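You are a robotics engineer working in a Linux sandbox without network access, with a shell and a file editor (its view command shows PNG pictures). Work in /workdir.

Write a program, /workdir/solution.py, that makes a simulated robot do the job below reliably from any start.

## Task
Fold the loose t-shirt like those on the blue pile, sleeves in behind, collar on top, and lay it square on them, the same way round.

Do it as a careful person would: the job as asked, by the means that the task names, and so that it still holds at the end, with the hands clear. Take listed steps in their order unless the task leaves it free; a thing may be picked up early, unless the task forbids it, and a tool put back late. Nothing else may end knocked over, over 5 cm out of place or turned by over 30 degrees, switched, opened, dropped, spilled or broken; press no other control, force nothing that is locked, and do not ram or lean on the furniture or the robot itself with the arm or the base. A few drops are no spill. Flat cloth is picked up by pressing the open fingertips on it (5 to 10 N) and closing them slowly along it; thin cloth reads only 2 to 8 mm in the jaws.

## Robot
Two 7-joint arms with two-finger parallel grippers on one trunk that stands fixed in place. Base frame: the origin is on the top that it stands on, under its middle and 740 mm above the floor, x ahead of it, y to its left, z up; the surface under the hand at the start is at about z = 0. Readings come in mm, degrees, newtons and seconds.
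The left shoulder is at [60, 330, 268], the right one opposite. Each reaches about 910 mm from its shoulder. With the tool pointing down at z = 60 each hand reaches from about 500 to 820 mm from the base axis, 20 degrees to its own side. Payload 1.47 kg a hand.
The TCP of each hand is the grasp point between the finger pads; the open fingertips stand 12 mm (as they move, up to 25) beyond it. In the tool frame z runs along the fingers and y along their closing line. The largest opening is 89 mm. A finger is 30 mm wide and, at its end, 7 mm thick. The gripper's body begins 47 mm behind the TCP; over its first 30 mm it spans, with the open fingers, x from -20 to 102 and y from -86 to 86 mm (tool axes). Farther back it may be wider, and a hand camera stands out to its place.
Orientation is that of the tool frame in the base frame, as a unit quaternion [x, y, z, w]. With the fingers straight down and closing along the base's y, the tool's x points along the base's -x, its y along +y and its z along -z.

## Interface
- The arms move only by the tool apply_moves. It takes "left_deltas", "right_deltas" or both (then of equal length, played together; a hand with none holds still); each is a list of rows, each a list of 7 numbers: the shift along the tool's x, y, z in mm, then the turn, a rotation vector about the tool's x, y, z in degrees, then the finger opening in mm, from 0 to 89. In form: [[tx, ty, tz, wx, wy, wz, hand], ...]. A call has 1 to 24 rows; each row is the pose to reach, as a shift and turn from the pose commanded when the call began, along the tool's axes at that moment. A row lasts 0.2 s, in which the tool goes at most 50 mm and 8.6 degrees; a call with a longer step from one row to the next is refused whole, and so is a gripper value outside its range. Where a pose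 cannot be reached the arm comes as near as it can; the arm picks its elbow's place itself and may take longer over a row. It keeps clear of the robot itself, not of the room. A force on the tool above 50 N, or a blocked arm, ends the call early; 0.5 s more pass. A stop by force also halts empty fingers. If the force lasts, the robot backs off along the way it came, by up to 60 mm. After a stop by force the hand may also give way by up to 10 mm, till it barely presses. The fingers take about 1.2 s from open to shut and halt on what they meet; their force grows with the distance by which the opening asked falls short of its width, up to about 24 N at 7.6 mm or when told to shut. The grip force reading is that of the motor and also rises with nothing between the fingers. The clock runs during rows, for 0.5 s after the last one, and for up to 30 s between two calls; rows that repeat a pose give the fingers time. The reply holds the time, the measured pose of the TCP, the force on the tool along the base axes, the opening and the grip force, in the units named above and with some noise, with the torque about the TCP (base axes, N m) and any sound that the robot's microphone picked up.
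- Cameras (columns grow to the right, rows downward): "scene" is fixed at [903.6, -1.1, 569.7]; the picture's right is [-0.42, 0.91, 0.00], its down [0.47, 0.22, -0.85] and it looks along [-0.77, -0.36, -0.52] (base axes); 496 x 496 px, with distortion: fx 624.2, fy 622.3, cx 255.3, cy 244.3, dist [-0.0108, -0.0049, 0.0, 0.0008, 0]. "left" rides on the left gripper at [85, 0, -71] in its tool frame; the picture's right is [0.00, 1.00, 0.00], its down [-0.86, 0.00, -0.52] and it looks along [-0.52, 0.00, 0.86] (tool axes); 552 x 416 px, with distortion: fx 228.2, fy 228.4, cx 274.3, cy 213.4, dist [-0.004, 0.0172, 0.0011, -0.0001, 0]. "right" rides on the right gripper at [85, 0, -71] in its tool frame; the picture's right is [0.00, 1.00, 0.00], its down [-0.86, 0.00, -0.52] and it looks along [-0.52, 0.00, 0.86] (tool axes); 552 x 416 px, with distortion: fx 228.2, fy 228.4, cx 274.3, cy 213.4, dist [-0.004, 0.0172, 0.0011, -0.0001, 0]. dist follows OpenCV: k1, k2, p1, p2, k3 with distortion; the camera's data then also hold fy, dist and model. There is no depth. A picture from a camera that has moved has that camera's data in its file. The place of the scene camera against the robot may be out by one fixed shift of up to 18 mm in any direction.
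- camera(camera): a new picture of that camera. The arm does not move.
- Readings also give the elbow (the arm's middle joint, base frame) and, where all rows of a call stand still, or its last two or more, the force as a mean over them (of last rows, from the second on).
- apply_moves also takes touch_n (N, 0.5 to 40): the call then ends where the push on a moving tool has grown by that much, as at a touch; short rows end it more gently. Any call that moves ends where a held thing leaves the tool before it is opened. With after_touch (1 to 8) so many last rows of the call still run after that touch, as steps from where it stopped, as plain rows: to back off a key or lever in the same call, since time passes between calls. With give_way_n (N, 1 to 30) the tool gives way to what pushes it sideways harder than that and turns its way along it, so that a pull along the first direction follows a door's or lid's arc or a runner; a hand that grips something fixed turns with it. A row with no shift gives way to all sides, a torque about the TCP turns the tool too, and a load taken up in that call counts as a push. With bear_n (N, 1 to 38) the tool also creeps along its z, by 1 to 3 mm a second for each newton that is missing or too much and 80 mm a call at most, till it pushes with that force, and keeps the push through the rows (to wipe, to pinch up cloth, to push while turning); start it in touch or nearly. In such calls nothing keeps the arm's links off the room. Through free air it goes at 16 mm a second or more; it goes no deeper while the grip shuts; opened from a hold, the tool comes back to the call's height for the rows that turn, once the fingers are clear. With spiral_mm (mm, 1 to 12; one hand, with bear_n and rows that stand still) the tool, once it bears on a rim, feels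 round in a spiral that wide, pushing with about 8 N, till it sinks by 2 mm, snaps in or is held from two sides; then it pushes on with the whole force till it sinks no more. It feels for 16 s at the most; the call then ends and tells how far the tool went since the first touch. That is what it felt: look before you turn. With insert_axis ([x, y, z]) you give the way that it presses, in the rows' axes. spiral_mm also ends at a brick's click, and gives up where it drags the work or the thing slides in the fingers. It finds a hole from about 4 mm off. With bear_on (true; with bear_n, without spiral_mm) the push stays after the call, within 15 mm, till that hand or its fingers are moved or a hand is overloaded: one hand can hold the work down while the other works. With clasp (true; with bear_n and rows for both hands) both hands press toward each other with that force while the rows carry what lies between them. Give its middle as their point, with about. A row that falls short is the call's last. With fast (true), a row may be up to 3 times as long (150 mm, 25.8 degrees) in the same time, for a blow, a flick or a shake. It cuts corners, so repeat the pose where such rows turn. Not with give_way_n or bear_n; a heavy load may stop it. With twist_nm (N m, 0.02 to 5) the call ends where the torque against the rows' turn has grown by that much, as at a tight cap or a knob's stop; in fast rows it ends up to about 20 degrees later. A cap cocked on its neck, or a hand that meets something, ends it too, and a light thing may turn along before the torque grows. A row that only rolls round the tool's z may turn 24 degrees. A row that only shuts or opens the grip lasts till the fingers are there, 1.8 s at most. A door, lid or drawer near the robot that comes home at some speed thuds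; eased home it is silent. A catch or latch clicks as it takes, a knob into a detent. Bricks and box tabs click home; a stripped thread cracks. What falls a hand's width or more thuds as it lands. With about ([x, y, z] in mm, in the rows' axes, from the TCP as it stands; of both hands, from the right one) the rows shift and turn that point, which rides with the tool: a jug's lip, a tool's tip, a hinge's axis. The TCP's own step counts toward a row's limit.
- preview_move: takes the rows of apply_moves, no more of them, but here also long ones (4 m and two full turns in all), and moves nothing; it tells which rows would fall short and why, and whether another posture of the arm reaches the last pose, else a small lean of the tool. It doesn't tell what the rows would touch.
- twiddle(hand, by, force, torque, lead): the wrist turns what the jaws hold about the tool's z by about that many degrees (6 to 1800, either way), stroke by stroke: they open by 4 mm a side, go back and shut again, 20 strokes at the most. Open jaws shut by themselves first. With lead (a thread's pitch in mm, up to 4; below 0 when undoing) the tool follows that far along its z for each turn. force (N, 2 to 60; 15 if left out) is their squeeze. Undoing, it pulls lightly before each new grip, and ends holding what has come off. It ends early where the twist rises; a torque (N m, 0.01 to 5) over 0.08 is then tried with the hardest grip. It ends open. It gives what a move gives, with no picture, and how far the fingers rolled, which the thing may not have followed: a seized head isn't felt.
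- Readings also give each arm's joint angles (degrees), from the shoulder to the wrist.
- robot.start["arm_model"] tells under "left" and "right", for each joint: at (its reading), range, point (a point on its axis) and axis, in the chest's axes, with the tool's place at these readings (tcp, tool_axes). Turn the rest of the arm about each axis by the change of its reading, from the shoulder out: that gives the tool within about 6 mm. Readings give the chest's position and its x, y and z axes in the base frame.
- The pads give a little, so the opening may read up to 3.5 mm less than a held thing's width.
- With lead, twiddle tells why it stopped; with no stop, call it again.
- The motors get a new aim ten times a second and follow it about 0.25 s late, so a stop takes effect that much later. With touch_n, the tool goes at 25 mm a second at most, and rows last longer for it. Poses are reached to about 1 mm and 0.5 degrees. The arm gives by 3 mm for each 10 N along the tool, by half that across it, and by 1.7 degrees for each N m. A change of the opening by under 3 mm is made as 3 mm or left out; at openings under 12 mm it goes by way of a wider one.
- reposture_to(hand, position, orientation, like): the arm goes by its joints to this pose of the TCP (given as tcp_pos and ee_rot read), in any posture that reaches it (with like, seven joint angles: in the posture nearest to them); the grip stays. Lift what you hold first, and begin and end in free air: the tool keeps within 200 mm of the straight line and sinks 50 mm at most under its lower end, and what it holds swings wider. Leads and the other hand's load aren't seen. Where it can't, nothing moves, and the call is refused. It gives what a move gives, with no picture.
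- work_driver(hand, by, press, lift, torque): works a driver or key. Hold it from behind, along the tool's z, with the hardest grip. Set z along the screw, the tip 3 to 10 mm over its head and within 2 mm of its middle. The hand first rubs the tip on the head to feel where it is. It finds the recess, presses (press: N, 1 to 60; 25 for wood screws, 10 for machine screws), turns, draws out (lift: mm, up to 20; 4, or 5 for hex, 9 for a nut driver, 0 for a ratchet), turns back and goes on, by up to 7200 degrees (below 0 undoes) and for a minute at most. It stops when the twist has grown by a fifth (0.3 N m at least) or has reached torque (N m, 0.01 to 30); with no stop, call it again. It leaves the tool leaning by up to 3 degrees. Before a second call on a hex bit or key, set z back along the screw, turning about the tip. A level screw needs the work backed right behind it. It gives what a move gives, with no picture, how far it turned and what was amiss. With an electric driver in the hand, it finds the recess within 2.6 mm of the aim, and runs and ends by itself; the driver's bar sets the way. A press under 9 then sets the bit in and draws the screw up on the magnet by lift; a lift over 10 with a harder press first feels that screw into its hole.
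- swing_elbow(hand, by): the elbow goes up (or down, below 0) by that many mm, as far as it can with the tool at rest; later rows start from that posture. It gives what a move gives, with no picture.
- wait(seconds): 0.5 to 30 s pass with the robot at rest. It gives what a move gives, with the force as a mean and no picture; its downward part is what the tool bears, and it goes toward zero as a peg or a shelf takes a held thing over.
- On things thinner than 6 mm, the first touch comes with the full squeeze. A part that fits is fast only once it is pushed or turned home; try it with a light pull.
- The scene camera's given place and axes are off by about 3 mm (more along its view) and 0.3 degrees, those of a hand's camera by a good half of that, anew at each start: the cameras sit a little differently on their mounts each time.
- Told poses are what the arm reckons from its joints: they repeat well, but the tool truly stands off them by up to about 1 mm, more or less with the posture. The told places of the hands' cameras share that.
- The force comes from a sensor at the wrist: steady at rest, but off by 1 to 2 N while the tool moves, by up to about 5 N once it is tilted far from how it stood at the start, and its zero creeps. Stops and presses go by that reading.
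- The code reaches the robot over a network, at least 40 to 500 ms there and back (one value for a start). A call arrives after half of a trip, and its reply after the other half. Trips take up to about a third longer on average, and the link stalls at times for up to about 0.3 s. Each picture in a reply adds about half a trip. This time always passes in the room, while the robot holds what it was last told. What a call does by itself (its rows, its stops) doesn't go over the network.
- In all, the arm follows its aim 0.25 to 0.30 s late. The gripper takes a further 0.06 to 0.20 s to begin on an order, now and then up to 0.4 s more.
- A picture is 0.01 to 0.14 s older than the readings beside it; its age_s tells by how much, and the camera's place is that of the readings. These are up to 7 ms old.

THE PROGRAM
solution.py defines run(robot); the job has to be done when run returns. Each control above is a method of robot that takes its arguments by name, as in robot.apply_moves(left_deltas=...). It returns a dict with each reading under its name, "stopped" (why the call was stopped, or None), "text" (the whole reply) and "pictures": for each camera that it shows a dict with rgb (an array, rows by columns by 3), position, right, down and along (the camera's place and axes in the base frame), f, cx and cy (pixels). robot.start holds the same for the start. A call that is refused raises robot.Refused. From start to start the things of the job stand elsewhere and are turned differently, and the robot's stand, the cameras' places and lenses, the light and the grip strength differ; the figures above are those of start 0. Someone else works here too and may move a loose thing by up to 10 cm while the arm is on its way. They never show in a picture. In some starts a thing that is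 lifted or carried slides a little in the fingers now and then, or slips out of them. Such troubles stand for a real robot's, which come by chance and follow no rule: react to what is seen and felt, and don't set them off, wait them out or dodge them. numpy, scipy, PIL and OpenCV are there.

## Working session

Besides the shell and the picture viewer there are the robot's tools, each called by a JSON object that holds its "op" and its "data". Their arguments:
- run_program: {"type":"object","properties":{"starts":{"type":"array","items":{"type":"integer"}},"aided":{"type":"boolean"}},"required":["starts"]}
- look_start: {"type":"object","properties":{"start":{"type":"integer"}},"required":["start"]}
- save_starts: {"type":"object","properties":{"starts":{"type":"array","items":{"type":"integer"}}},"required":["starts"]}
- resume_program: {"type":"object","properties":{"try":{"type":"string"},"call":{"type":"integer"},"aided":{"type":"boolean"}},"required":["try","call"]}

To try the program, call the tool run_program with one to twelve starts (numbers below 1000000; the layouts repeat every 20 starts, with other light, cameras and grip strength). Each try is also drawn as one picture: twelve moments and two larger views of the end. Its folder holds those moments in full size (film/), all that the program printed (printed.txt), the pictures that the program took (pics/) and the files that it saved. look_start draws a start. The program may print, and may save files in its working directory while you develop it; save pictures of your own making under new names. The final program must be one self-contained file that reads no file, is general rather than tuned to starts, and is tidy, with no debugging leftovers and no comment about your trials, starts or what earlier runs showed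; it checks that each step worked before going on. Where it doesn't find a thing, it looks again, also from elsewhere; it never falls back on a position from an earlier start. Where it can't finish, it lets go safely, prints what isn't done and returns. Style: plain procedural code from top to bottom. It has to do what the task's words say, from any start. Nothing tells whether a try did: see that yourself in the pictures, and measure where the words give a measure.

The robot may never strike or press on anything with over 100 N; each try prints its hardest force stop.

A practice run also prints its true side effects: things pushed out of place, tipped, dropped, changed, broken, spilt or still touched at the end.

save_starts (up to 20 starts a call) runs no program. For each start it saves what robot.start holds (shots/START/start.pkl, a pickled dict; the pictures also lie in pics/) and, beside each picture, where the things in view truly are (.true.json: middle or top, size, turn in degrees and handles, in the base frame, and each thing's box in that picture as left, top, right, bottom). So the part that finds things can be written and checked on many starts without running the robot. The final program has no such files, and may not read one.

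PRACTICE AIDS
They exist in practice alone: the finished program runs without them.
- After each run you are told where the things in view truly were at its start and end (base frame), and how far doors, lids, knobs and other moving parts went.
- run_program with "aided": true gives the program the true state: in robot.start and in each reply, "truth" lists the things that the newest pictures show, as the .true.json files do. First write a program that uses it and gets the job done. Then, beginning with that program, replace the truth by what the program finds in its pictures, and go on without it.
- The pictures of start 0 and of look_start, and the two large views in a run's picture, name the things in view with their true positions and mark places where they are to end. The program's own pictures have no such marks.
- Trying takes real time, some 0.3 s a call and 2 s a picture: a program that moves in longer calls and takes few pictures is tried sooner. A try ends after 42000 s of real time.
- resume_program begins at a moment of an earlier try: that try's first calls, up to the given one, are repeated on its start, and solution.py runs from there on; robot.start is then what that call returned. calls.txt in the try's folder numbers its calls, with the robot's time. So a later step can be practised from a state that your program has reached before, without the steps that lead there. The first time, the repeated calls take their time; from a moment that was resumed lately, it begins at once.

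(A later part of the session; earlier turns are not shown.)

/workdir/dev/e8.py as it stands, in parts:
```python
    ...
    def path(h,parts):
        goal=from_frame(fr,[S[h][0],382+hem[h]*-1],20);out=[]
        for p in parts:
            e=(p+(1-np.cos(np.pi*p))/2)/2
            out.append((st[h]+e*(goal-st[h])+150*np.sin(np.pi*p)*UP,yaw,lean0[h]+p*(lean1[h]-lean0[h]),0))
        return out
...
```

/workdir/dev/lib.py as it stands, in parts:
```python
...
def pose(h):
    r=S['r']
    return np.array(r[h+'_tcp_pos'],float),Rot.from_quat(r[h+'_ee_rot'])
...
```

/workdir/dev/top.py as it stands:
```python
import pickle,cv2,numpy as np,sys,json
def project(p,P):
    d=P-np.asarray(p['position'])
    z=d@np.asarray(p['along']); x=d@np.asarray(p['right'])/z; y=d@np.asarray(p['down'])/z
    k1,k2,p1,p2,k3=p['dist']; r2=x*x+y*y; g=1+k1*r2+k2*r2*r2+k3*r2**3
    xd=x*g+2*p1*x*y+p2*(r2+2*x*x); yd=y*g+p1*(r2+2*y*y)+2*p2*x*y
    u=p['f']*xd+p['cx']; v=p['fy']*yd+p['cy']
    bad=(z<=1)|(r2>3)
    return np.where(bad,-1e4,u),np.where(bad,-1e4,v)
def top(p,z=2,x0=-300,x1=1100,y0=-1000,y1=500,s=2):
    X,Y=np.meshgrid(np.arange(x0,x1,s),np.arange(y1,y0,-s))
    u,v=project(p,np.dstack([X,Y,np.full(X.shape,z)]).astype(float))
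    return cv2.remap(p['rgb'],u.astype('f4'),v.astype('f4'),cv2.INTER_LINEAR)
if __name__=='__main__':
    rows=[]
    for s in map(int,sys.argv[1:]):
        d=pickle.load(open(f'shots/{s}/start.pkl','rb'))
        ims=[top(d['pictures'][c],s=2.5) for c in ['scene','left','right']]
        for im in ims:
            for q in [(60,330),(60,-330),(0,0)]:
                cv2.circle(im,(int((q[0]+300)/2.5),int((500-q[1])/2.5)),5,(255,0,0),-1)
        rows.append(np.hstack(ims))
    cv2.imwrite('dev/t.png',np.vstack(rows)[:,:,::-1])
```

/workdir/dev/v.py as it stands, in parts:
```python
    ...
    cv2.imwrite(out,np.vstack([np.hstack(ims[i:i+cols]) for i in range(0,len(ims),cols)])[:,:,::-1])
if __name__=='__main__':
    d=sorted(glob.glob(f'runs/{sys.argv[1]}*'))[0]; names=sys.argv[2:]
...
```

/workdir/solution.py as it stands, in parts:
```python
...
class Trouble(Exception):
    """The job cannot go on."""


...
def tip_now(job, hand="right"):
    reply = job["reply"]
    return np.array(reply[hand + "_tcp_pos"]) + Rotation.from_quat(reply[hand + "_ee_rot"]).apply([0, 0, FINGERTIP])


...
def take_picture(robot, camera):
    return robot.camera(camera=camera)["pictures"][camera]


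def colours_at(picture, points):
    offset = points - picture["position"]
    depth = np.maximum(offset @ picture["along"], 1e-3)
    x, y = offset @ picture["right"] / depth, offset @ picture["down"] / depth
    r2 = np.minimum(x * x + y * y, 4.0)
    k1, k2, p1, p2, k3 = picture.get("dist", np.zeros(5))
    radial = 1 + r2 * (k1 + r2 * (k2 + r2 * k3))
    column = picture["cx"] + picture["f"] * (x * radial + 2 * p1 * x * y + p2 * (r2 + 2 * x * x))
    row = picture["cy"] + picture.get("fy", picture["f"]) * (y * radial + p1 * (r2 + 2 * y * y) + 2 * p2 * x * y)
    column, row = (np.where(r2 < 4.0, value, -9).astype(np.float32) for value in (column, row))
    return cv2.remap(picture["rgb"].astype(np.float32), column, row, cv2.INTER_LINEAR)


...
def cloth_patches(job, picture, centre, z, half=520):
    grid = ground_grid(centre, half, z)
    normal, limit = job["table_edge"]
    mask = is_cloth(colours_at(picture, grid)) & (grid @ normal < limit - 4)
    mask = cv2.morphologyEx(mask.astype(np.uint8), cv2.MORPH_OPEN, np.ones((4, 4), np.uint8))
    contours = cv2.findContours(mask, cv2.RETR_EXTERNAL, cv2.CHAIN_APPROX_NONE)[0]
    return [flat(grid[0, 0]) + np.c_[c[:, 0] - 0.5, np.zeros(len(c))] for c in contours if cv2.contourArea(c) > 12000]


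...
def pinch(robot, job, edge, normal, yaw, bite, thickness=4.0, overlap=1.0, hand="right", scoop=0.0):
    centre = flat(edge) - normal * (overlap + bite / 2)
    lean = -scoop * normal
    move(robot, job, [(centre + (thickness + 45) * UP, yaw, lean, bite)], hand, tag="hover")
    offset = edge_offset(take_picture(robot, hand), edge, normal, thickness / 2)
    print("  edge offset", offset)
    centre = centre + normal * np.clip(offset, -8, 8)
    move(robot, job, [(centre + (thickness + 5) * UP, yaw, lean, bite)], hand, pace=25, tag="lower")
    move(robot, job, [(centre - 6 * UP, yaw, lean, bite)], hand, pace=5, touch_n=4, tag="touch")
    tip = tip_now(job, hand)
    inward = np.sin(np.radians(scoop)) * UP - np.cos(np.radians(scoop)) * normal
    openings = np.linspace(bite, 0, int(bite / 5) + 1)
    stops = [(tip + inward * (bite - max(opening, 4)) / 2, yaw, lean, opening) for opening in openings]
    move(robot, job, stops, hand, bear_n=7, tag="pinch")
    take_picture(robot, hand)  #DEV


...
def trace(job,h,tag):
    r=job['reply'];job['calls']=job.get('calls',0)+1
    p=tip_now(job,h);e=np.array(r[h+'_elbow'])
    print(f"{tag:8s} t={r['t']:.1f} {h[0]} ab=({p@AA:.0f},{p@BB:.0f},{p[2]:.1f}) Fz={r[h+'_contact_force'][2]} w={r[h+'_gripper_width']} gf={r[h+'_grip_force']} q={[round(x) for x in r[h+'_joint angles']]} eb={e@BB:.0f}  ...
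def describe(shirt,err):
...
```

View /workdir/dev/v.png

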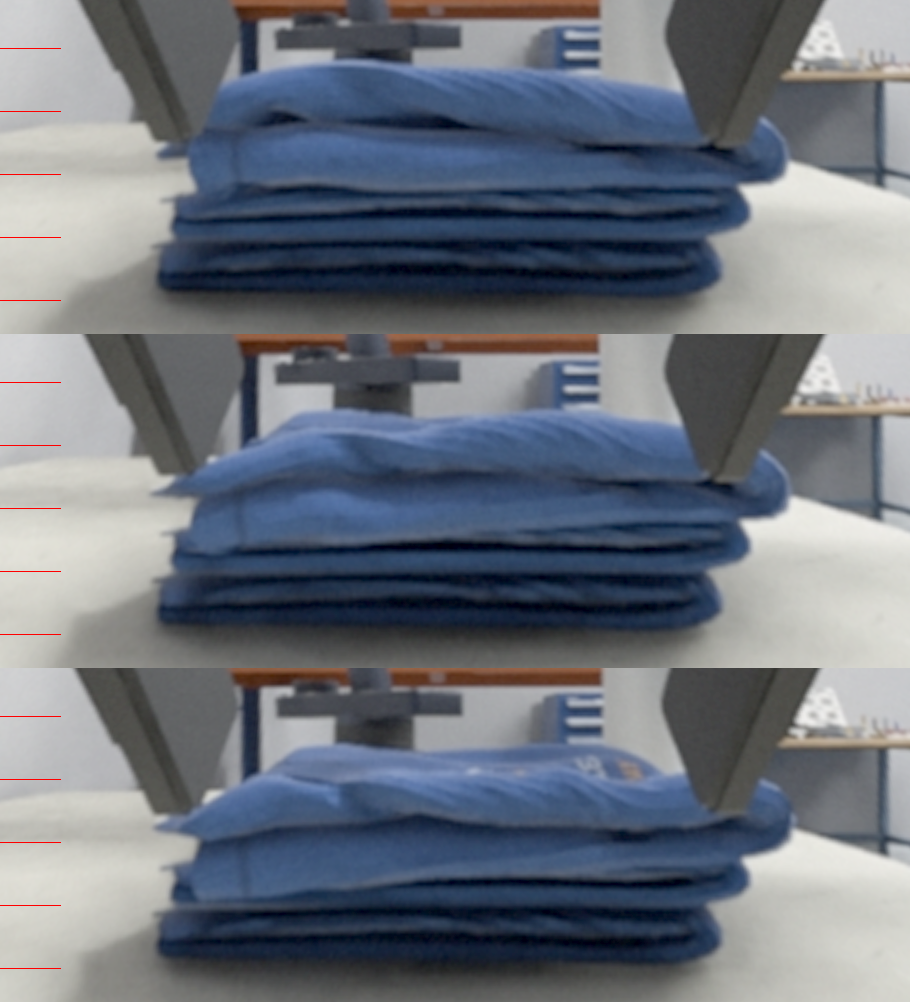

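```bash
cd /workdir && python3 - <<'E'
import pickle,numpy as np
A=np.array([1,-1,0])/2**.5; B=np.array([1,1,0])/2**.5
for s in range(20):
    d=pickle.load(open(f'shots/{s}/start.pkl','rb'))
    f=lambda p:(round(np.array(p)@A),round(np.array(p)@B),round(p[2]))
    print(s,f(d['left_tcp_pos']),np.round(d['left_joint angles']).astype(int).tolist(),f(d['right_tcp_pos']),np.round(d['right_joint angles']).astype(int).tolist(),f(d['pictures']['scene']['position']))
E
cat > dev/main.py <<'E'
"""Fold the loose t-shirt like those on the pile and lay it on them.

The shirt lies on its front. The right hand folds both sides in and presses the creases, then slides the strip to
where both hands reach it. Together they fold the hem up to the collar, lift the packet by its fold and lay it on the
pile, which turns its front up.

A frame is (origin, across, along) on the table. A shirt's frame has its origin in the middle of the hem and runs along
to the collar; the pile's has its origin in the middle and runs along from the collar to the fold.
A hand's stance is a yaw (the heading in which its camera looks) and a lean (a level vector: where the fingers point,
times their angle from the vertical in degrees).
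"""
import cv2
import numpy as np
from scipy.optimize import least_squares
from scipy.spatial import cKDTree
from scipy.spatial.transform import Rotation

UP = np.array([0.0, 0.0, 1.0])
UPRIGHT = np.zeros(3)
FINGERTIP = 25.0        # the shut fingertips stand this far beyond the TCP
SPREAD_RISE = 13.0      # fully open, they stand this much farther back
EMPTY = 1.5             # jaws that read less than this hold no cloth
ARM_BASE = {"left": np.array([60.0, 330.0, 0.0]), "right": np.array([60.0, -330.0, 0.0])}
SIDE = {"left": -1, "right": 1}
NEAREST, FARTHEST = 225.0, 715.0    # from an arm's base, for upright fingers on the table
WORK_HEADING = 45.0                 # along this heading both hands can work side by side
TRIES = 4


class Trouble(Exception):
    """The job cannot go on."""


class Mishap(Exception):
    """A step went wrong and may be tried again after a new look."""


# ---------------------------------------------------------------- geometry

def unit(vector):
    return vector / np.linalg.norm(vector)


def flat(point):
    return np.array([point[0], point[1], 0.0])


def heading(vector):
    return np.degrees(np.arctan2(vector[1], vector[0]))


def direction(angle):
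    return np.array([np.cos(np.radians(angle)), np.sin(np.radians(angle)), 0.0])


def nearest_turn(angle, near, period):
    return angle + period * np.round((near - angle) / period)


def make_frame(origin, angle):
    return flat(origin), direction(angle - 90), direction(angle)


def to_frame(frame, points):
    origin, across, along = frame
    return np.stack([(points - origin) @ across, (points - origin) @ along], axis=-1)


def from_frame(frame, points, z=0.0):
    origin, across, along = frame
    return origin + np.asarray(points, float) @ np.array([across, along]) + z * UP


def area(outline):
    return cv2.contourArea(outline[:, :2].astype(np.float32))


def centroid(outline):
    moments = cv2.moments(outline[:, :2].astype(np.float32))
    return np.array([moments["m10"], moments["m01"], 0.0]) / moments["m00"]


def span_at(local, along):
    """The least and the greatest across of an outline, at this place along it."""
    cut = local[np.abs(local[:, 1] - along) < 3, 0]
    if len(cut) < 2:
        raise Trouble("the shirt has lost its shape")
    return np.array([cut.min(), cut.max()])


def reach(hand, point):
    return np.linalg.norm(flat(point) - ARM_BASE[hand])


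# ---------------------------------------------------------------- moving

def tool_rotation(yaw, lean):
    down = Rotation.from_euler("z", yaw, degrees=True) * Rotation.from_quat([0, 1, 0, 0])
    return Rotation.from_rotvec(np.cross(lean, UP), degrees=True) * down


def pose_now(job, hand):
    """The place of the fingertips, the yaw and the lean."""
    rotation = Rotation.from_quat(job["reply"][hand + "_ee_rot"])
    fingers = rotation.apply([0, 0, 1])
    lean = np.degrees(np.arccos(np.clip(-fingers[2], -1, 1))) * direction(heading(fingers))
    upright = Rotation.from_rotvec(np.cross(lean, UP), degrees=True).inv() * rotation
    tip = np.array(job["reply"][hand + "_tcp_pos"]) + FINGERTIP * fingers
    return tip, nearest_turn(heading(upright.apply([-1, 0, 0])), 160, 360), lean


def holds_cloth(job, hand):
    return EMPTY < job["reply"][hand + "_gripper_width"] < 25 and hand in job["holding"]


def move_hands(robot, job, paths, pace=46.0, **options):
    """Lead each hand through its stops (fingertip, yaw, lean, opening), in step with the other."""
    last = {hand: pose_now(job, hand) for hand in paths}
    poses = {hand: [] for hand in paths}
    for stops in zip(*paths.values()):
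        count = 1
        for hand, (tip, yaw, lean, _) in zip(paths, stops):
            turn = np.hypot(yaw - last[hand][1], np.linalg.norm(lean - last[hand][2]))
            count = int(max(count, np.ceil(np.linalg.norm(tip - last[hand][0]) / pace), np.ceil(turn / 7)))
        for hand, stop in zip(paths, stops):
            for part in np.arange(1, count + 1) / count:
                tip, yaw, lean = (old + part * (new - old) for old, new in zip(last[hand], stop))
                rotation = tool_rotation(yaw, lean)
                poses[hand].append((tip - rotation.apply([0, 0, FINGERTIP]), rotation, stop[3]))
            last[hand] = stop[:3]
    for first in range(0, max(map(len, poses.values())), 24):
        rows = {}
        for hand in paths:
            origin = np.array(job["reply"][hand + "_tcp_pos"])
            back = Rotation.from_quat(job["reply"][hand + "_ee_rot"]).inv()
            rows[hand + "_deltas"] = [np.r_[back.apply(place - origin), (back * rotation).as_rotvec(degrees=True), opening].tolist()
                                      for place, rotation, opening in poses[hand][first:first + 24]]
        job["reply"] = robot.apply_moves(**rows, **options)
        trace(job, paths)  #DEV
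        if job["reply"]["stopped"] and "touch_n" in options:
            return
        if not all(holds_cloth(job, hand) for hand in job["holding"]):
            raise Mishap("the cloth slipped from the fingers")
        if job["reply"]["stopped"]:
            raise Mishap("a move was stopped: " + job["reply"]["stopped"])
    if any(np.linalg.norm(pose_now(job, hand)[0] - last[hand][0]) > 20 for hand in paths):
        raise Mishap("a hand did not get to its place")


def move(robot, job, hand, stops, **options):
    move_hands(robot, job, {hand: stops}, **options)


def take_posture(robot, job, hand, tip, yaw, like):
    """Go to an upright pose in free air, with the joints near these angles."""
    rotation = tool_rotation(yaw, UPRIGHT)
    try:
        job["reply"] = robot.reposture_to(hand=hand, position=(tip + FINGERTIP * UP).tolist(),
                                          orientation=rotation.as_quat().tolist(), like=like)
        trace(job, [hand])  #DEV
    except robot.Refused:
        print("REFUSED reposture", hand)  #DEV
        move(robot, job, hand, [(tip, yaw, UPRIGHT, 89)])


def park_left(robot, job):
    take_posture(robot, job, "left", ARM_BASE["left"] + [330, -30, 320], WORK_HEADING + 90, [5, -25, 0, 115, 0, 90, -40])


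def rise(robot, job):
    """Open the hands a little and take those that are low straight up."""
    job["holding"] = []
    for hand in SIDE:
        tip, yaw, lean = pose_now(job, hand)
        if tip[2] < 120:
            move(robot, job, hand, [(tip, yaw, lean, 32), (flat(tip) + 130 * UP, yaw, lean, 32)])


# ---------------------------------------------------------------- seeing

def take_picture(robot, camera):
    return robot.camera(camera=camera)["pictures"][camera]


def colours_at(picture, points):
    """The picture's colours at a grid of points in the base frame; black where it doesn't show them."""
    offset = points - picture["position"]
    depth = np.maximum(offset @ picture["along"], 1e-3)
    x, y = offset @ picture["right"] / depth, offset @ picture["down"] / depth
    r2 = np.minimum(x * x + y * y, 4.0)
    k1, k2, p1, p2, k3 = picture.get("dist", np.zeros(5))
    radial = 1 + r2 * (k1 + r2 * (k2 + r2 * k3))
    column = picture["cx"] + picture["f"] * (x * radial + 2 * p1 * x * y + p2 * (r2 + 2 * x * x))
    row = picture["cy"] + picture.get("fy", picture["f"]) * (y * radial + p1 * (r2 + 2 * y * y) + 2 * p2 * x * y)
    column, row = (np.where(r2 < 4.0, value, -9).astype(np.float32) for value in (column, row))
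    return cv2.remap(picture["rgb"].astype(np.float32), column, row, cv2.INTER_LINEAR)


def level_grid(centre, half, z, step=1.0):
    x, y = np.meshgrid(np.arange(-half, half, step), np.arange(-half, half, step))
    return np.dstack([centre[0] + x, centre[1] + y, np.full(x.shape, float(z))])


def is_blue(colours):
    red, blue = colours[..., 0], colours[..., 2]
    return (blue - red) / (blue + red + 20) > 0.19


def is_pale(colours):
    brightness = np.where(is_blue(colours), 0, colours.mean(axis=-1))
    return brightness > max(70, 0.55 * np.percentile(brightness, 97))


def grown(mask, pixels):
    return cv2.dilate(mask.astype(np.uint8), cv2.getStructuringElement(cv2.MORPH_ELLIPSE, (2 * pixels + 1,) * 2)) > 0


def find_table_edge(picture, spot):
    """The longest straight line between pale top and blue floor, as (outward normal, distance), or None."""
    grid = level_grid(spot, 600, 0, step=2)
    colours = colours_at(picture, grid)
    blue = is_blue(colours)
    border = blue & grown(~blue, 1) & grown(is_pale(colours), 3)
    lines = cv2.HoughLines(border.astype(np.uint8), 2, np.radians(0.25), 190)
    if lines is None:
        return None
    distance, angle = lines[0, 0]
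    points = grid[border]
    points = points[np.abs((points - grid[0, 0]) @ direction(np.degrees(angle)) - 2 * distance) < 6]
    normal = direction(heading(np.linalg.svd(points - points.mean(axis=0), full_matrices=False)[2][1]))
    normal *= np.sign(points.mean(axis=0) @ normal)
    return normal, np.median(points @ normal)


def cloth_patches(job, picture, centre, z):
    """The outlines of the larger blue things on the table, taken to lie at this height."""
    grid = level_grid(centre, 520, z)
    normal, limit = job["table_edge"]
    eye = picture["position"]
    on_table = eye @ normal + (grid - eye) @ normal * eye[2] / (eye[2] - z) < limit - 5
    mask = is_blue(colours_at(picture, grid)) & on_table
    mask = cv2.morphologyEx(mask.astype(np.uint8), cv2.MORPH_OPEN, np.ones((5, 5), np.uint8))
    contours = cv2.findContours(mask, cv2.RETR_EXTERNAL, cv2.CHAIN_APPROX_NONE)[0]
    return [flat(grid[0, 0]) + np.c_[c[:, 0], np.zeros(len(c))] for c in contours if cv2.contourArea(c) > 12000]


def look_down(robot, job, spot):
    """A picture from high above, with the spot between the open fingers."""
    ahead = direction(WORK_HEADING)
    move(robot, job, "right", [(flat(spot) + 100 * ahead + 395 * UP, WORK_HEADING + 180, 12 * ahead, 89)])
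    return take_picture(robot, "right")


def measure_open_shirt(outline):
    """The frame and size of a shirt that lies open, or None if the outline is no whole shirt."""
    middle, tree = centroid(outline), cKDTree(outline)

    def asymmetry(angle):
        across = direction(angle - 90)
        mirrored = outline[::8] - 2 * np.outer((outline[::8] - middle) @ across, across)
        return np.minimum(tree.query(mirrored)[0], 20).mean()

    angle = min(np.arange(0, 180, 0.5), key=asymmetry)
    local = to_frame(make_frame(middle, angle), outline)
    if local[np.abs(local[:, 0]).argmax(), 1] < 0:
        angle, local = angle + 180, -local
    hem = np.median(local[(np.abs(local[:, 0]) < 60) & (local[:, 1] < 0), 1])
    frame = make_frame(middle + hem * direction(angle), angle)
    local = to_frame(frame, outline)
    length = local[:, 1].max()
    half = np.ptp(span_at(local, 0.25 * length)) / 2
    if asymmetry(angle) > 4 or local[:, 0].max() < 1.25 * half:
        return None
    return {"frame": frame, "outline": outline, "length": length, "half": half}


def view_spot(frame):
    """From over this spot the fingers hide neither the hem nor the sleeves."""
    low, middle, ahead = from_frame(frame, [0, 80]), from_frame(frame, [0, 225]), direction(WORK_HEADING)
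    return low + (middle - low) @ ahead * ahead


def find_shirt(robot, job):
    """Look around until the table's edge and the whole open shirt are seen."""
    for bearing in (-10, 15, -30, 35):
        spot = ARM_BASE["right"] + 420 * direction(bearing)
        for _ in range(2):
            picture = look_down(robot, job, spot)
            job["table_edge"] = job.get("table_edge") or find_table_edge(picture, spot)
            patches = cloth_patches(job, picture, spot, 3) if job["table_edge"] else []
            outline = max(patches, key=area, default=None)
            if outline is None or area(outline) < 80000:
                break
            job["shirt"] = measure_open_shirt(outline)
            if job["shirt"]:
                describe(job, 0)  #DEV
                return
            spot = centroid(outline)
    raise Trouble("no open t-shirt was found")


def fit_frame(shirt, outline, unchanged):
    """The frame in which the unchanged parts of the old outline lie on the new one, and their misfit."""
    local = to_frame(shirt["frame"], shirt["outline"])
    local = local[unchanged(local[:, 0], local[:, 1])][::5]
    tree = cKDTree(outline)

    def misfit(pose):
        return tree.query(from_frame(make_frame(pose, pose[2]), local))[0]

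    origin, _, along = shirt["frame"]
    middle = to_frame(shirt["frame"], centroid(shirt["outline"]))
    guesses = [[*origin[:2], heading(along)]]
    for angle in heading(along) + np.arange(-40, 41, 10):
        guesses.append([*(centroid(outline) - from_frame(make_frame(UPRIGHT, angle), middle))[:2], angle])
    fits = [least_squares(misfit, guess, loss="cauchy", f_scale=3.0, x_scale=[1, 1, 0.25], max_nfev=40) for guess in guesses]
    best = min(fits, key=lambda fit: fit.cost).x
    return make_frame(best, best[2]), np.median(misfit(best))


def look_at_shirt(robot, job, unchanged, z=5.0):
    """Renew the shirt's outline and frame; unchanged(across, along) tells which parts have kept their shape."""
    shirt = job["shirt"]
    spot = view_spot(shirt["frame"])
    for shift in ([0, 0, 0], [0, 0, 0], [70, 0, 0], [0, 70, 0]):
        picture = look_down(robot, job, spot + shift)
        patches = cloth_patches(job, picture, spot, z)
        if not patches:
            continue
        outline = min(patches, key=lambda patch: np.linalg.norm(centroid(patch) - centroid(shirt["outline"])))
        frame, misfit = fit_frame(shirt, outline, unchanged)
        in_view = np.linalg.norm(view_spot(frame) - spot) < 45
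        spot = view_spot(frame)
        if misfit < 5 and in_view:
            shirt.update(frame=frame, outline=outline)
            describe(job, misfit)  #DEV
            take_picture(robot, "scene")  #DEV
            return
        print("poor look", misfit, in_view)  #DEV
    raise Trouble("the shirt is no longer recognised")


def measure_packet(outline, near):
    """The frame (in the middle, heading about near), width, length and fill of the rectangle around an outline."""
    middle, _, angle = cv2.minAreaRect(outline[:, :2].astype(np.float32))
    frame = make_frame(middle, nearest_turn(angle, near, 90))
    local = to_frame(frame, outline)
    places = np.linspace(-0.3, 0.3, 7) * np.ptp(local[:, 1])
    slope = np.polyfit(places, [span_at(local, place).mean() for place in places], 1)[0]
    frame = make_frame(middle, heading(frame[2]) - np.degrees(slope))
    local = to_frame(frame, outline)
    sides = np.median([span_at(local, place) for place in places], axis=0)
    ends = np.array([local[:, 1].min(), local[:, 1].max()])
    frame = make_frame(from_frame(frame, [sides.mean(), ends.mean()]), heading(frame[2]))
    return {"frame": frame, "outline": outline, "width": np.ptp(sides), "length": np.ptp(ends),
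            "fill": area(outline) / np.ptp(sides) / np.ptp(ends)}


def measure_pile(job, picture, spot, z):
    """The folded shirt that is seen whole near this spot, or None. The collar is at the end with the notch."""
    for outline in sorted(cloth_patches(job, picture, spot, z), key=lambda patch: np.linalg.norm(centroid(patch) - spot)):
        _, size, angle = cv2.minAreaRect(outline[:, :2].astype(np.float32))
        if not 140 < min(size) < max(size) < 320 or area(outline) < 0.8 * size[0] * size[1]:
            continue
        angle += 90 * (size[1] > size[0])
        pile = measure_packet(outline, angle)
        local = to_frame(pile["frame"], outline)
        centre_line = local[np.abs(local[:, 0]) < 15, 1]
        if centre_line.min() + centre_line.max() < 0:
            pile = measure_packet(outline, angle + 180)
        return {**pile, "top": z}
    return None


def top_height(pictures, outline):
    """The height at which two pictures agree best about what lies within an outline."""
    middle = centroid(outline)

    def agreement(z):
        views = [colours_at(picture, level_grid(middle, 75, z, step=1.5))[..., 0] for picture in pictures]
        views = [cv2.GaussianBlur(view, (0, 0), 1) - cv2.GaussianBlur(view, (0, 0), 6) for view in views]
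        return np.corrcoef(views[0].ravel(), views[1].ravel())[0, 1]

    return float(max(range(5, 130), key=agreement))


def look_at_pile(robot, job, spot, back=40):
    """A picture from over the pile, with the wrist kept well away from the arm's base."""
    _, across, ahead = make_frame(spot, WORK_HEADING)
    tip = flat(spot) - 25 * across + back * ahead + 290 * UP
    move(robot, job, "right", [(tip, WORK_HEADING + 90, 20 * across - 12 * ahead, 89)])
    return take_picture(robot, "right")


def find_pile(robot, job):
    """Look around between the arms for the pile, then measure it from two places."""
    for spot in ([210, -70, 0], [240, 30, 0], [300, -160, 0]):
        pile = measure_pile(job, look_at_pile(robot, job, spot), flat(spot), 30)
        if pile:
            spot = pile["frame"][0]
            pictures = [look_at_pile(robot, job, spot, back) for back in (130, 10)]
            job["pile"] = measure_pile(job, pictures[1], spot, top_height(pictures, pile["outline"]))
            if job["pile"]:
                describe_pile(job, job["pile"])  #DEV
                return
    raise Trouble("the pile was not found")


def edge_offset(job, picture, edge, normal, z):
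    """How far beyond this point the cloth really ends. A mishap if it doesn't lie as it was last seen."""
    steps = np.arange(-30.0, 30.0, 0.5)
    points = flat(edge) + z * UP + steps[None, :, None] * normal + np.arange(-8, 9, 2)[:, None, None] * np.cross(UP, normal)
    offset = np.median(is_blue(colours_at(picture, points)).sum(axis=1)) * 0.5 - 30
    grid = level_grid(edge, 80, z)
    covered = cv2.fillPoly(np.zeros(grid.shape[:2], np.uint8), [(job["shirt"]["outline"] - grid[0, 0])[:, :2].astype(np.int32)], 1)
    bare = is_pale(colours_at(picture, grid)) & ~grown(covered == 0, 12)
    print("  edge offset", offset, "bare", bare.sum())  #DEV
    if abs(offset) > 18 or bare.sum() > 300:
        raise Mishap("the shirt has moved")
    return offset


# ---------------------------------------------------------------- handling cloth

def pinch(robot, job, hand, edge, normal, yaw, bite=32.0, thickness=4.0, overlap=1.0, scoop=0.0):
    """Take hold of an edge. The inner finger pins the cloth while the outer one, lower by the scoop angle, gathers it."""
    centre, lean = flat(edge) - normal * (overlap + bite / 2), -scoop * normal
    move(robot, job, hand, [(centre + (thickness + 45) * UP, yaw, lean, bite)])
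    centre = centre + normal * np.clip(edge_offset(job, take_picture(robot, hand), edge, normal, thickness / 2), -10, 10)
    move(robot, job, hand, [(centre + (thickness + 5) * UP, yaw, lean, bite)], pace=25)
    move(robot, job, hand, [(centre - 6 * UP, yaw, lean, bite)], pace=5, touch_n=4)
    tip = pose_now(job, hand)[0]
    inward = np.sin(np.radians(scoop)) * UP - np.cos(np.radians(scoop)) * normal
    stops = [(tip + inward * (bite - max(opening, 4)) / 2, yaw, lean, opening) for opening in np.linspace(bite, 0, int(bite / 5) + 1)]
    move(robot, job, hand, stops, bear_n=7)
    job["holding"].append(hand)
    if not holds_cloth(job, hand):
        raise Mishap("the fingers caught no cloth")


def arc(start, goal, height, count):
    """The stops of a swing that turns the held edge over, from one (fingertip, yaw, lean) to another."""
    stops = []
    for part in np.arange(1, count + 1) / count:
        eased = (part + (1 - np.cos(np.pi * part)) / 2) / 2
        tip = start[0] + eased * (goal[0] - start[0]) + height * np.sin(np.pi * part) * UP
        stops.append((tip, start[1] + part * (goal[1] - start[1]), start[2] + part * (goal[2] - start[2]), 0))
    return stops


def let_go(robot, job, way):
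    """Open with the lower finger at rest, then draw back along the fingers, so that the edge drops flat."""
    paths = {}
    for hand in job["holding"]:
        tip, yaw, lean = pose_now(job, hand)
        _, closing, fingers = tool_rotation(yaw, lean).as_matrix().T
        opened = tip - 15 * closing * np.sign(closing @ way)
        paths[hand] = [((tip + opened) / 2, yaw, lean, 15), (opened, yaw, lean, 30),
                       (opened - 25 * fingers + 8 * way, yaw, lean, 30), (opened - 70 * fingers + 10 * UP, yaw, lean, 30)]
    job["holding"] = []
    move_hands(robot, job, paths, pace=16)


def fold_edge(robot, job, edge, normal, goal, way, floor, lean):
    """Pinch an edge with the right hand and turn it over onto the goal, where it points this way."""
    yaw = nearest_turn(heading(normal) + 90, WORK_HEADING + 180, 180)
    pinch(robot, job, "right", edge, normal, yaw)
    start = pose_now(job, "right")
    tip = flat(goal) - 30 * way + (floor + 5) * UP
    span = np.linalg.norm(flat(tip - start[0]))
    end = (tip, nearest_turn(heading(way) + 90, yaw, 180), -lean * way)
    move(robot, job, "right", arc(start, end, max(30.0, 0.35 * span), int(max(8, span / 16))))
    let_go(robot, job, way)


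def press(robot, job, spots, yaw):
    """Press the cloth down with the fingertips at each spot, as far as the spot's height."""
    stops = []
    for spot in spots:
        above = (spot + 32 * UP, yaw, UPRIGHT, 44)
        stops += [above, (spot + 8 * UP, yaw, UPRIGHT, 44), *[(spot, yaw, UPRIGHT, 44)] * 2, above]
    move(robot, job, "right", [(spots[0] + 60 * UP, yaw, UPRIGHT, 44), *stops])


def slide_shirt(robot, job, spot, target):
    """Bear on this spot of the shirt with the spread fingertips and slide it until its frame is the target."""
    shirt = job["shirt"]
    start, goal = from_frame(shirt["frame"], spot), from_frame(target, spot)
    yaw = nearest_turn(heading(shirt["frame"][2]), WORK_HEADING + 180, 180)
    goal_yaw = yaw + nearest_turn(heading(target[2]) - heading(shirt["frame"][2]), 0, 360)
    move(robot, job, "right", [(start + (height - SPREAD_RISE) * UP, yaw, UPRIGHT, 89) for height in (60, 15)])
    move(robot, job, "right", [(start - (6 + SPREAD_RISE) * UP, yaw, UPRIGHT, 89)], pace=5, touch_n=3)
    goal = goal + pose_now(job, "right")[0][2] * UP
    move(robot, job, "right", [(goal, goal_yaw, UPRIGHT, 89)], pace=16, bear_n=4)
    move(robot, job, "right", [(goal + 60 * UP, goal_yaw, UPRIGHT, 89)])
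    shirt.update(frame=target, outline=from_frame(target, to_frame(shirt["frame"], shirt["outline"])))


def pinch_corners(robot, job, frame, local, depth, inset, **grip):
    """Take the two corners at the near end of an outline, right hand first. Gives their places in the frame."""
    _, across, along = frame
    yaw, corners = heading(along) + 90, {}
    sides = span_at(local, local[:, 1].min() + depth)
    for hand, place in (("right", sides[1] - inset), ("left", sides[0] + inset)):
        corners[hand] = np.array([place, local[np.abs(local[:, 0] - place) < 10, 1].min() + 1])
    pinch(robot, job, "right", from_frame(frame, corners["right"]), -along, yaw, **grip)
    tip = pose_now(job, "right")[0]
    above = from_frame(frame, corners["left"] + [-20, 100], 130)
    move_hands(robot, job, {"right": [(tip + 7 * UP, yaw, -10 * across, 0), (tip + 9 * UP, yaw, -28 * across, 0)],
                            "left": [((pose_now(job, "left")[0] + above) / 2, yaw, UPRIGHT, 40), (above, yaw, UPRIGHT, 40)]})
    pinch(robot, job, "left", from_frame(frame, corners["left"]), -along, yaw, **grip)
    return corners


def side_by_side(frame, half, along, z, lean):
    """A stop for each hand on a line across the frame, leaning back along it, with the wrists apart."""
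    splay = {"left": 7, "right": 16}
    return {hand: (from_frame(frame, [SIDE[hand] * half, along], z), nearest_turn(heading(frame[2]) + 90, 135, 360),
                   -lean * frame[2] - SIDE[hand] * splay[hand] * frame[1], 0) for hand in SIDE}


def carry(robot, job, stops, pace):
    move_hands(robot, job, {hand: [stop[hand] for stop in stops] for hand in SIDE}, pace=pace)


# ---------------------------------------------------------------- the steps of the job

def side_view(shirt, side):
    """The shirt's frame and outline, with across pointing to this side."""
    origin, across, along = shirt["frame"]
    frame = (origin, side * across, along)
    return frame, to_frame(frame, shirt["outline"])


def fold_sleeve(robot, job, side, crease, floor):
    frame, local = side_view(job["shirt"], side)
    sleeve = local[(local[:, 0] > job["shirt"]["half"] + 15) & (local[:, 1] > 0.4 * job["shirt"]["length"])]
    upper, lower = sleeve[(sleeve @ [1, 0.15]).argmax()], sleeve[(sleeve @ [0.3, -1]).argmax()]
    cuff, grip = unit(upper - lower), lower + 0.35 * (upper - lower)
    goal = from_frame(frame, [2 * crease - grip[0], grip[1] + 14])
    fold_edge(robot, job, from_frame(frame, grip), cuff[1] * frame[1] - cuff[0] * frame[2], goal, unit(-frame[1] - 0.4 * frame[2]), floor, 35)


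def fold_hem_corner(robot, job, side, crease):
    frame, local = side_view(job["shirt"], side)
    low = local[local[:, 1] < 0.45 * job["shirt"]["length"]]
    corner = low[low[:, 0].argmax()]
    seam = low[(low[:, 1] > corner[1] + 5) & (low[:, 0] > crease + 5)]
    way = unit(seam[np.linalg.norm(seam - corner, axis=1).argmax()] - corner) if len(seam) else np.array([0.0, 1.0])
    inset = next((inset for inset in range(30, 100, 5) if reach("right", from_frame(frame, corner + inset * way)) > NEAREST), 100)
    goal = from_frame(frame, [2 * crease - job["shirt"]["half"], inset])
    fold_edge(robot, job, from_frame(frame, corner + inset * way), way[1] * frame[1] - way[0] * frame[2], goal, -frame[1], 9, 22)


def fold_side(robot, job, side, floor):
    """Fold the sleeve over, then whatever still lies outside the crease."""
    shirt, crease = job["shirt"], job["pile"]["width"] / 2 + 3
    for _ in range(TRIES + 1):
        local = side_view(shirt, side)[1]
        outermost = local[local[:, 0].argmax()]
        if outermost[0] < crease + 20:
            return
        try:
            if outermost[1] > 0.45 * shirt["length"]:
                fold_sleeve(robot, job, side, crease, floor)
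            else:
                fold_hem_corner(robot, job, side, crease)
        except Mishap as mishap:
            print("Looking again:", mishap)
            rise(robot, job)
        look_at_shirt(robot, job, lambda across, along: side * across < 60)
    raise Trouble("a side would not stay folded in")


def press_creases(robot, job):
    shirt = job["shirt"]
    local = to_frame(shirt["frame"], shirt["outline"])
    places = shirt["length"] * np.array([0.18, 0.41, 0.64, 0.86])
    spots = [from_frame(shirt["frame"], [span_at(local, place)[1] - 11, place], 5) for place in places]
    spots += [from_frame(shirt["frame"], [0, shirt["length"] * part], 9) for part in (0.63, 0.75)]
    spots += [from_frame(shirt["frame"], [span_at(local, place)[0] + 11, place], 5) for place in places[::-1]]
    press(robot, job, [spot for spot in spots if reach("right", spot) > NEAREST], heading(shirt["frame"][2]) + 90)
    look_at_shirt(robot, job, lambda across, along: along > 0)


def work_site(job):
    """The frame for the strip: the hem within both hands' reach, the whole of it on the table and clear of the pile."""
    length, (normal, limit) = job["shirt"]["length"], job["table_edge"]
    strip = np.array([[across, along] for across in (-100, 100) for along in np.linspace(0, length - 20, 12)])
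    pile = cKDTree(job["pile"]["outline"])

    def margin(frame):
        grip, points = from_frame(frame, [-72, 17]), from_frame(frame, strip)
        return min(FARTHEST - reach("left", grip), reach("right", grip) - 165, limit + 5 - (points @ normal).max(),
                   (pile.query(points)[0].min() - 15) / 2) - 0.3 * abs(heading(frame[2]) - WORK_HEADING + 2)

    sites = [make_frame(ARM_BASE["right"] + [x, y, 0], angle) for x in range(180, 280, 5) for y in range(-140, -40, 5)
             for angle in WORK_HEADING + np.arange(-22, 1, 5)]
    return max(sites, key=margin)


def bring_within_reach(robot, job):
    shirt, site = job["shirt"], work_site(job)
    print("site", site[0] @ AA, site[0] @ BB, heading(site[2]))  #DEV
    for _ in range(TRIES):
        ends = [[0, 0], [0, shirt["length"]]]
        if (np.linalg.norm(from_frame(shirt["frame"], ends) - from_frame(site, ends), axis=1) < [15, 35]).all():
            return
        along = 0.5 * shirt["length"]
        slide_shirt(robot, job, [span_at(to_frame(shirt["frame"], shirt["outline"]), along).mean(), along], site)
        look_at_shirt(robot, job, lambda across, along: along < 0.9 * shirt["length"])
    raise Trouble("the shirt could not be slid within reach of both hands")


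def fold_in_half(robot, job):
    shirt = job["shirt"]
    frame = shirt["frame"]
    _, across, along = frame
    local = to_frame(frame, shirt["outline"])
    corners = pinch_corners(robot, job, frame, local, 30, 24, thickness=6)
    half = (corners["right"][0] - corners["left"][0]) / 2
    middle = np.mean([span_at(local, part * shirt["length"]).mean() for part in (0.75, 0.82, 0.88)])
    end = 2 * (shirt["length"] - job["pile"]["length"]) - 36
    paths = {}
    for hand, splay in (("left", 15), ("right", 8)):
        start = pose_now(job, hand)
        goal = from_frame(frame, [middle + SIDE[hand] * half, end - corners[hand][1]], 19)
        paths[hand] = arc(start, (goal, start[1], -25 * along - SIDE[hand] * splay * across), 150, 24)
    move_hands(robot, job, paths)
    let_go(robot, job, along)
    park_left(robot, job)
    look_at_shirt(robot, job, lambda across, along: along > 0.6 * shirt["length"], z=10)


def lay_on_pile(robot, job):
    shirt, top = job["shirt"], job["pile"]["top"]
    packet = measure_packet(shirt["outline"], heading(shirt["frame"][2]))
    describe_pile(job, packet)  #DEV
    frame = packet["frame"]
    corners = pinch_corners(robot, job, frame, to_frame(frame, shirt["outline"]), 45, 28, bite=40, thickness=16, overlap=-2, scoop=12)
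    half = (corners["right"][0] - corners["left"][0]) / 2
    home = make_frame((pose_now(job, "left")[0] + pose_now(job, "right")[0]) / 2, heading(frame[2]))
    high = top + job["pile"]["length"] + 10
    carry(robot, job, [side_by_side(home, half, 10, 80, 0), side_by_side(home, half, 35, 190, 5), side_by_side(home, half, 35, high, 5)], 22)
    pile = job["pile"]
    carry(robot, job, [side_by_side(pile["frame"], half, 230, high, 5)], 30)
    seen = measure_pile(job, take_picture(robot, "right"), pile["frame"][0], top)
    describe_pile(job, seen)  #DEV
    describe_pile(job, measure_pile(job, take_picture(robot, "left"), pile["frame"][0], top))  #DEV
    take_picture(robot, "scene")  #DEV
    frame, collar, fold = pile["frame"], -pile["length"] / 2, pile["length"] / 2
    carry(robot, job, [side_by_side(frame, half, collar + 50, high, 52), side_by_side(frame, half, collar + 2, high - 10, 55)], 30)
    descent = [(collar + 2, 188), (collar + 40, 148), (0, 88), (fold - 65, 46), (fold - 40, 14)]
    carry(robot, job, [side_by_side(frame, half, along, top + z, 55) for along, z in descent], 15)
    let_go(robot, job, frame[2])


def inspect(robot, job):
    pile = job["pile"]
    park_left(robot, job)
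    describe_pile(job, measure_pile(job, look_at_pile(robot, job, pile["frame"][0], 10), pile["frame"][0], pile["top"] + 15))  #DEV


def run(robot):
    job = {"reply": robot.start, "holding": []}
    robot = Spy(robot, job)  #DEV
    park_left(robot, job)
    take_posture(robot, job, "right", ARM_BASE["right"] + [450, 0, 380], WORK_HEADING + 180, [0, -3, 0, 95, 0, 85, -45])
    find_shirt(robot, job)
    find_pile(robot, job)
    fold_side(robot, job, 1, floor=9)
    fold_side(robot, job, -1, floor=14)
    save(job, "strip")  #DEV
    press_creases(robot, job)
    bring_within_reach(robot, job)
    save(job, "slid")  #DEV
    fold_in_half(robot, job)
    save(job, "half")  #DEV
    lay_on_pile(robot, job)
    inspect(robot, job)
    finale(robot, job)  #DEV
E
cat > dev/spy.py <<'E'


import time, pickle, sys
AA=np.array([1,-1,0])/2**.5; BB=np.array([1,1,0])/2**.5
def T(a,b,z=0): return a*AA+b*BB+z*UP
np.set_printoptions(precision=1,suppress=True,linewidth=200)
class Spy:
    def __init__(s,robot,job): s.r=robot; s.job=job; job['calls']=job.get('calls',0); s.Refused=robot.Refused; s.start=robot.start
    def __getattr__(s,n):
        f=getattr(s.r,n)
        def g(**k):
            r=f(**k); s.job['calls']+=1
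            if r.get('truth'): s.job['truth']={**s.job.get('truth',{}),**{(t['name'],t['centre'][2]>20 and 'folded' in t['name']):t for t in r['truth']}}
            return r
        return g
def trace(job,hands):
    r=job['reply'];f=sys._getframe(1);names=[]
    while f and f.f_code.co_name not in('run',):
        if f.f_code.co_name not in('move','move_hands','carry'): names.append(f.f_code.co_name)
        f=f.f_back
    for h in hands:
        p=pose_now(job,h)[0];e=np.array(r[h+'_elbow'])
        odd=[l for l in r['text'].split('\n') if ':' not in l[:28] and 'joints allow' not in l and l.strip()]
        print(f"{job.get('calls',0):3d} {(names or ['run'])[0][:13]:13s} t={r['t']:.1f} {h[0]} ({p@AA:.0f},{p@BB:.0f},{p[2]:.1f}) Fz={r[h+'_contact_force'][2]} w={r[h+'_gripper_width']} gf={r[h+'_grip_force']} q={[round(x) for x in r[h+'_joint angles']]} eb={e@BB:.0f} {(r['stopped'] or '')[:70]} {'' if r['stopped'] else ' | '.join(odd)[:130]}",flush=True)
def describe(job,err):
    shirt=job['shirt'];o,u,v=shirt['frame'];L=to_frame(shirt['frame'],shirt['outline'])
    prof=[]
    for y in range(15,440,50):
        s=L[np.abs(L[:,1]-y)<1.5,0]
        if len(s): prof.append(f"{y}:{s.min():.0f}/{s.max():.0f}")
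    t=job.get('truth',{}).get(('blue t-shirt',False))
    print(f"## o=({o@AA:.0f},{o@BB:.0f}) hd={heading(v):.1f} fit={err:.1f} v={L[:,1].min():.0f}..{L[:,1].max():.0f} top={t and t['top_z']}",' '.join(prof),flush=True)
def describe_pile(job,p):
    if not p: print('## packet None'); return
    o,u,v=p['frame'];s=f"## packet ({o@AA:.1f},{o@BB:.1f}) hd={heading(v):.1f} {p['width']:.0f}x{p['length']:.0f} fill={p['fill']:.2f} top={p.get('top')} edge={heading(job['table_edge'][0]):.1f},{job['table_edge'][1]:.1f}"
    t=job.get('truth',{}).get(('folded blue t-shirt',True))
    if t: s+=f" true pile ({np.array(t['centre'])@AA:.1f},{np.array(t['centre'])@BB:.1f}) hd={t['yaw']-90}"
    print(s,flush=True)
def save(job,name):
    pickle.dump({k:v for k,v in job.items() if k!='reply'},open(f'state_{name}.pkl','wb')); print('SAVED',name,'call',job['calls'],'t',job['reply']['t'])
def tell(job,tag=''):
    t=job.get('truth',{}).get(('blue t-shirt',False));p=job.get('truth',{}).get(('folded blue t-shirt',True))
    if t and p:
        pile=make_frame(np.array(p['centre']),p['yaw']-90)
        f=lambda P:[tuple(int(round(x)) for x in (*to_frame(pile,np.array(p)),p[2])) for p in P]
        print('## TRUE',tag,'top',t['top_z'],'c',f([t['centre']]),'corners',f(t['corners']),'own',f(t['own_corners']),'neck',f([t['neck']]),flush=True)
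def finale(robot,job):
    pile=job['pile']['frame'];o,u,v=pile;yaw=heading(v)+90
    move(robot,job,'right',[(from_frame(pile,[200,90],180),yaw,-20*u,89),(from_frame(pile,[175,10],72),yaw,-42*u,89)])
    take_picture(robot,'right');tell(job)
    move(robot,job,'right',[(from_frame(pile,[200,90],180),yaw,-20*u,89),(T(600,100,300),yaw,UPRIGHT,89)])
    take_picture(robot,'scene')
def restore(robot,states):
    import base64,zlib
    t=robot.start['t']
    job=pickle.loads(zlib.decompress(base64.b64decode(min(states,key=lambda s:abs(s[0]-t))[1]))); job['reply']=robot.start
    return job
E
cat > dev/mk.py <<'E'
"""mk.py [final | eN.py t:state.pkl ...] -> solution.py"""
import sys,base64,zlib,re
main=open('/workdir/dev/main.py').read()
if sys.argv[1:]==['final']:
    out=''.join(l for l in main.splitlines(True) if '#DEV' not in l)
else:
    out=main+open('/workdir/dev/spy.py').read()
    if sys.argv[1:]:
        st=[(float(a.split(':')[0]),base64.b64encode(zlib.compress(open(a.split(':')[1],'rb').read())).decode()) for a in sys.argv[2:]]
        out+=f'\nSTATES={st!r}\n'+open('/workdir/dev/'+sys.argv[1]).read()
open('/workdir/solution.py','w').write(out)
E
python3 dev/mk.py; cat > dev/t1.py <<'E'
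import sys,glob;sys.path.insert(0,'/workdir/dev');sys.path.insert(0,'/workdir')
from solution import *
from v import load as _l
def load(f):
    p=_l(f); return {k:(np.array(x) if isinstance(x,list) else x) for k,x in p.items()}
if __name__=='__main__':
  for r in ['008_start4','008_start13']:
    p=load(f'runs/{r}/pics/009_right.png');t0=time.time()
    e=find_table_edge(p,T(615,55));print(heading(e[0]),e[1],time.time()-t0)
    job={'table_edge':e}
    job['shirt']=measure_open_shirt(max(cloth_patches(job,p,T(615,55),3),key=area));describe(job,0)
    q=load(f'runs/{r}/pics/005_right.png')
    pile=measure_pile(job,q,T(200,90),30);describe_pile(job,pile)
    z=top_height([p,q],pile['outline']);job['pile']=measure_pile(job,q,T(200,90),z);describe_pile(job,job['pile'])
    t0=time.time();s=work_site(job);print(s[0]@AA,s[0]@BB,heading(s[2]),time.time()-t0)
    h=load(f'runs/{r}/pics/011_right.png');fr=job['shirt']['frame']
    edge_offset(job,h,from_frame(fr,[220,278]),unit(0.86*fr[1]-0.5*fr[2]),2)
E
python3 dev/t1.py
```

```text
0 (308, 242, 309) [46, 4, 4, 99, 0, 77, -131] (615, -130, 342) [-52, -27, 13, 123, 6, 83, 139] (640, 638, 570)
1 (325, 218, 302) [48, 8, 3, 95, 0, 77, -128] (634, -12, 250) [-69, -21, 45, 128, 16, 68, 148] (1020, 48, 584)
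2 (343, 311, 290) [29, 11, 14, 93, -3, 76, -137] (631, -111, 324) [-60, -24, 22, 123, 9, 80, 139] (1083, 74, 592)
3 (372, 370, 268) [18, 20, 22, 86, -8, 75, -140] (534, -20, 335) [-50, -38, 27, 129, 16, 87, 151] (946, 195, 688)
4 (354, 297, 245) [34, 14, 10, 96, -3, 70, -135] (627, -131, 337) [-54, -25, 15, 122, 6, 82, 139] (1103, 264, 530)
5 (322, 223, 306) [46, 7, 5, 95, -1, 78, -129] (634, -21, 336) [-56, -19, 31, 116, 10, 81, 152] (874, 539, 524)
6 (381, 262, 257) [43, 19, 4, 88, -1, 73, -133] (537, -45, 339) [-50, -39, 24, 129, 15, 88, 147] (880, 14, 727)
7 (324, 220, 342) [45, 8, 7, 89, -1, 83, -128] (651, -132, 342) [-51, -20, 12, 117, 4, 82, 140] (991, 671, 888)
8 (342, 312, 289) [29, 11, 14, 93, -3, 76, -137] (640, -41, 294) [-72, -23, 42, 122, 16, 76, 143] (590, 577, 699)
9 (352, 300, 258) [19, 15, 27, 96, -7, 72, -133] (652, -95, 342) [-64, -20, 28, 116, 9, 82, 141] (496, 689, 617)
10 (304, 247, 282) [45, 4, 3, 104, 0, 73, -131] (604, -95, 319) [-58, -29, 22, 127, 11, 81, 140] (856, 339, 692)
11 (320, 226, 338) [44, 7, 7, 90, -1, 83, -129] (638, -113, 342) [-58, -23, 20, 119, 8, 82, 140] (795, 553, 587)
12 (314, 234, 295) [47, 5, 3, 100, 0, 75, -130] (494, -64, 252) [-52, -53, 27, 150, 22, 81, 142] (1270, 351, 784)
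13 (385, 258, 297) [39, 20, 9, 80, -3, 80, -131] (607, -33, 270) [-57, -26, 32, 131, 14, 72, 148] (946, 130, 676)
14 (302, 249, 284) [41, 3, 7, 104, 0, 73, -132] (547, -37, 320) [-55, -39, 28, 131, 17, 85, 146] (787, 514, 622)
15 (360, 290, 212) [32, 17, 13, 99, -4, 65, -134] (640, -19, 285) [-71, -21, 44, 122, 16, 74, 147] (899, 375, 655)
16 (311, 239, 290) [45, 5, 4, 101, 0, 74, -130] (564, -68, 342) [-55, -36, 23, 127, 13, 87, 144] (1365, 176, 676)
17 (338, 316, 249) [28, 11, 14, 100, -3, 69, -137] (573, -79, 342) [-57, -35, 23, 126, 13, 86, 142] (797, 609, 572)
18 (371, 354, 275) [20, 19, 21, 86, -7, 76, -138] (622, -120, 320) [-57, -26, 19, 125, 8, 80, 138] (1218, 639, 792)
19 (385, 257, 269) [44, 20, 3, 85, -1, 76, -132] (638, -132, 342) [-53, -22, 14, 119, 5, 82, 139] (757, 555, 641)
45.15520721569107 332.5655900354994 0.07611632347106934
## o=(638,-150) hd=53.0 fit=0.0 v=-1..448 top=None 15:-165/164 65:-165/164 115:-165/165 165:-165/165 215:-165/164 265:-215/215 315:-246/246 365:-223/223 415:-126/125
## packet (200.8,91.1) hd=56.6 178x222 fill=0.93 top=30 edge=45.2,332.6
## packet (201.5,91.7) hd=56.6 176x219 fill=0.93 top=35.0 edge=45.2,332.6
473.7615433949868 -113.1370849898476 23.0 0.1093745231628418
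  edge offset 3.0 bare 0
45.08745515905205 332.4407795769399 0.03090953826904297
## o=(587,-219) hd=37.0 fit=0.0 v=-2..443 top=None 15:-162/163 65:-162/163 115:-163/163 165:-163/163 215:-163/163 265:-215/215 315:-248/246 365:-212/215 415:-115/115
## packet (193.2,59.9) hd=45.3 177x219 fill=0.93 top=30 edge=45.1,332.4
## packet (194.0,61.0) hd=45.1 175x215 fill=0.93 top=35.0 edge=45.1,332.4
473.7615433949868 -113.1370849898476 23.0 0.10624241828918457
  edge offset 7.5 bare 0
```

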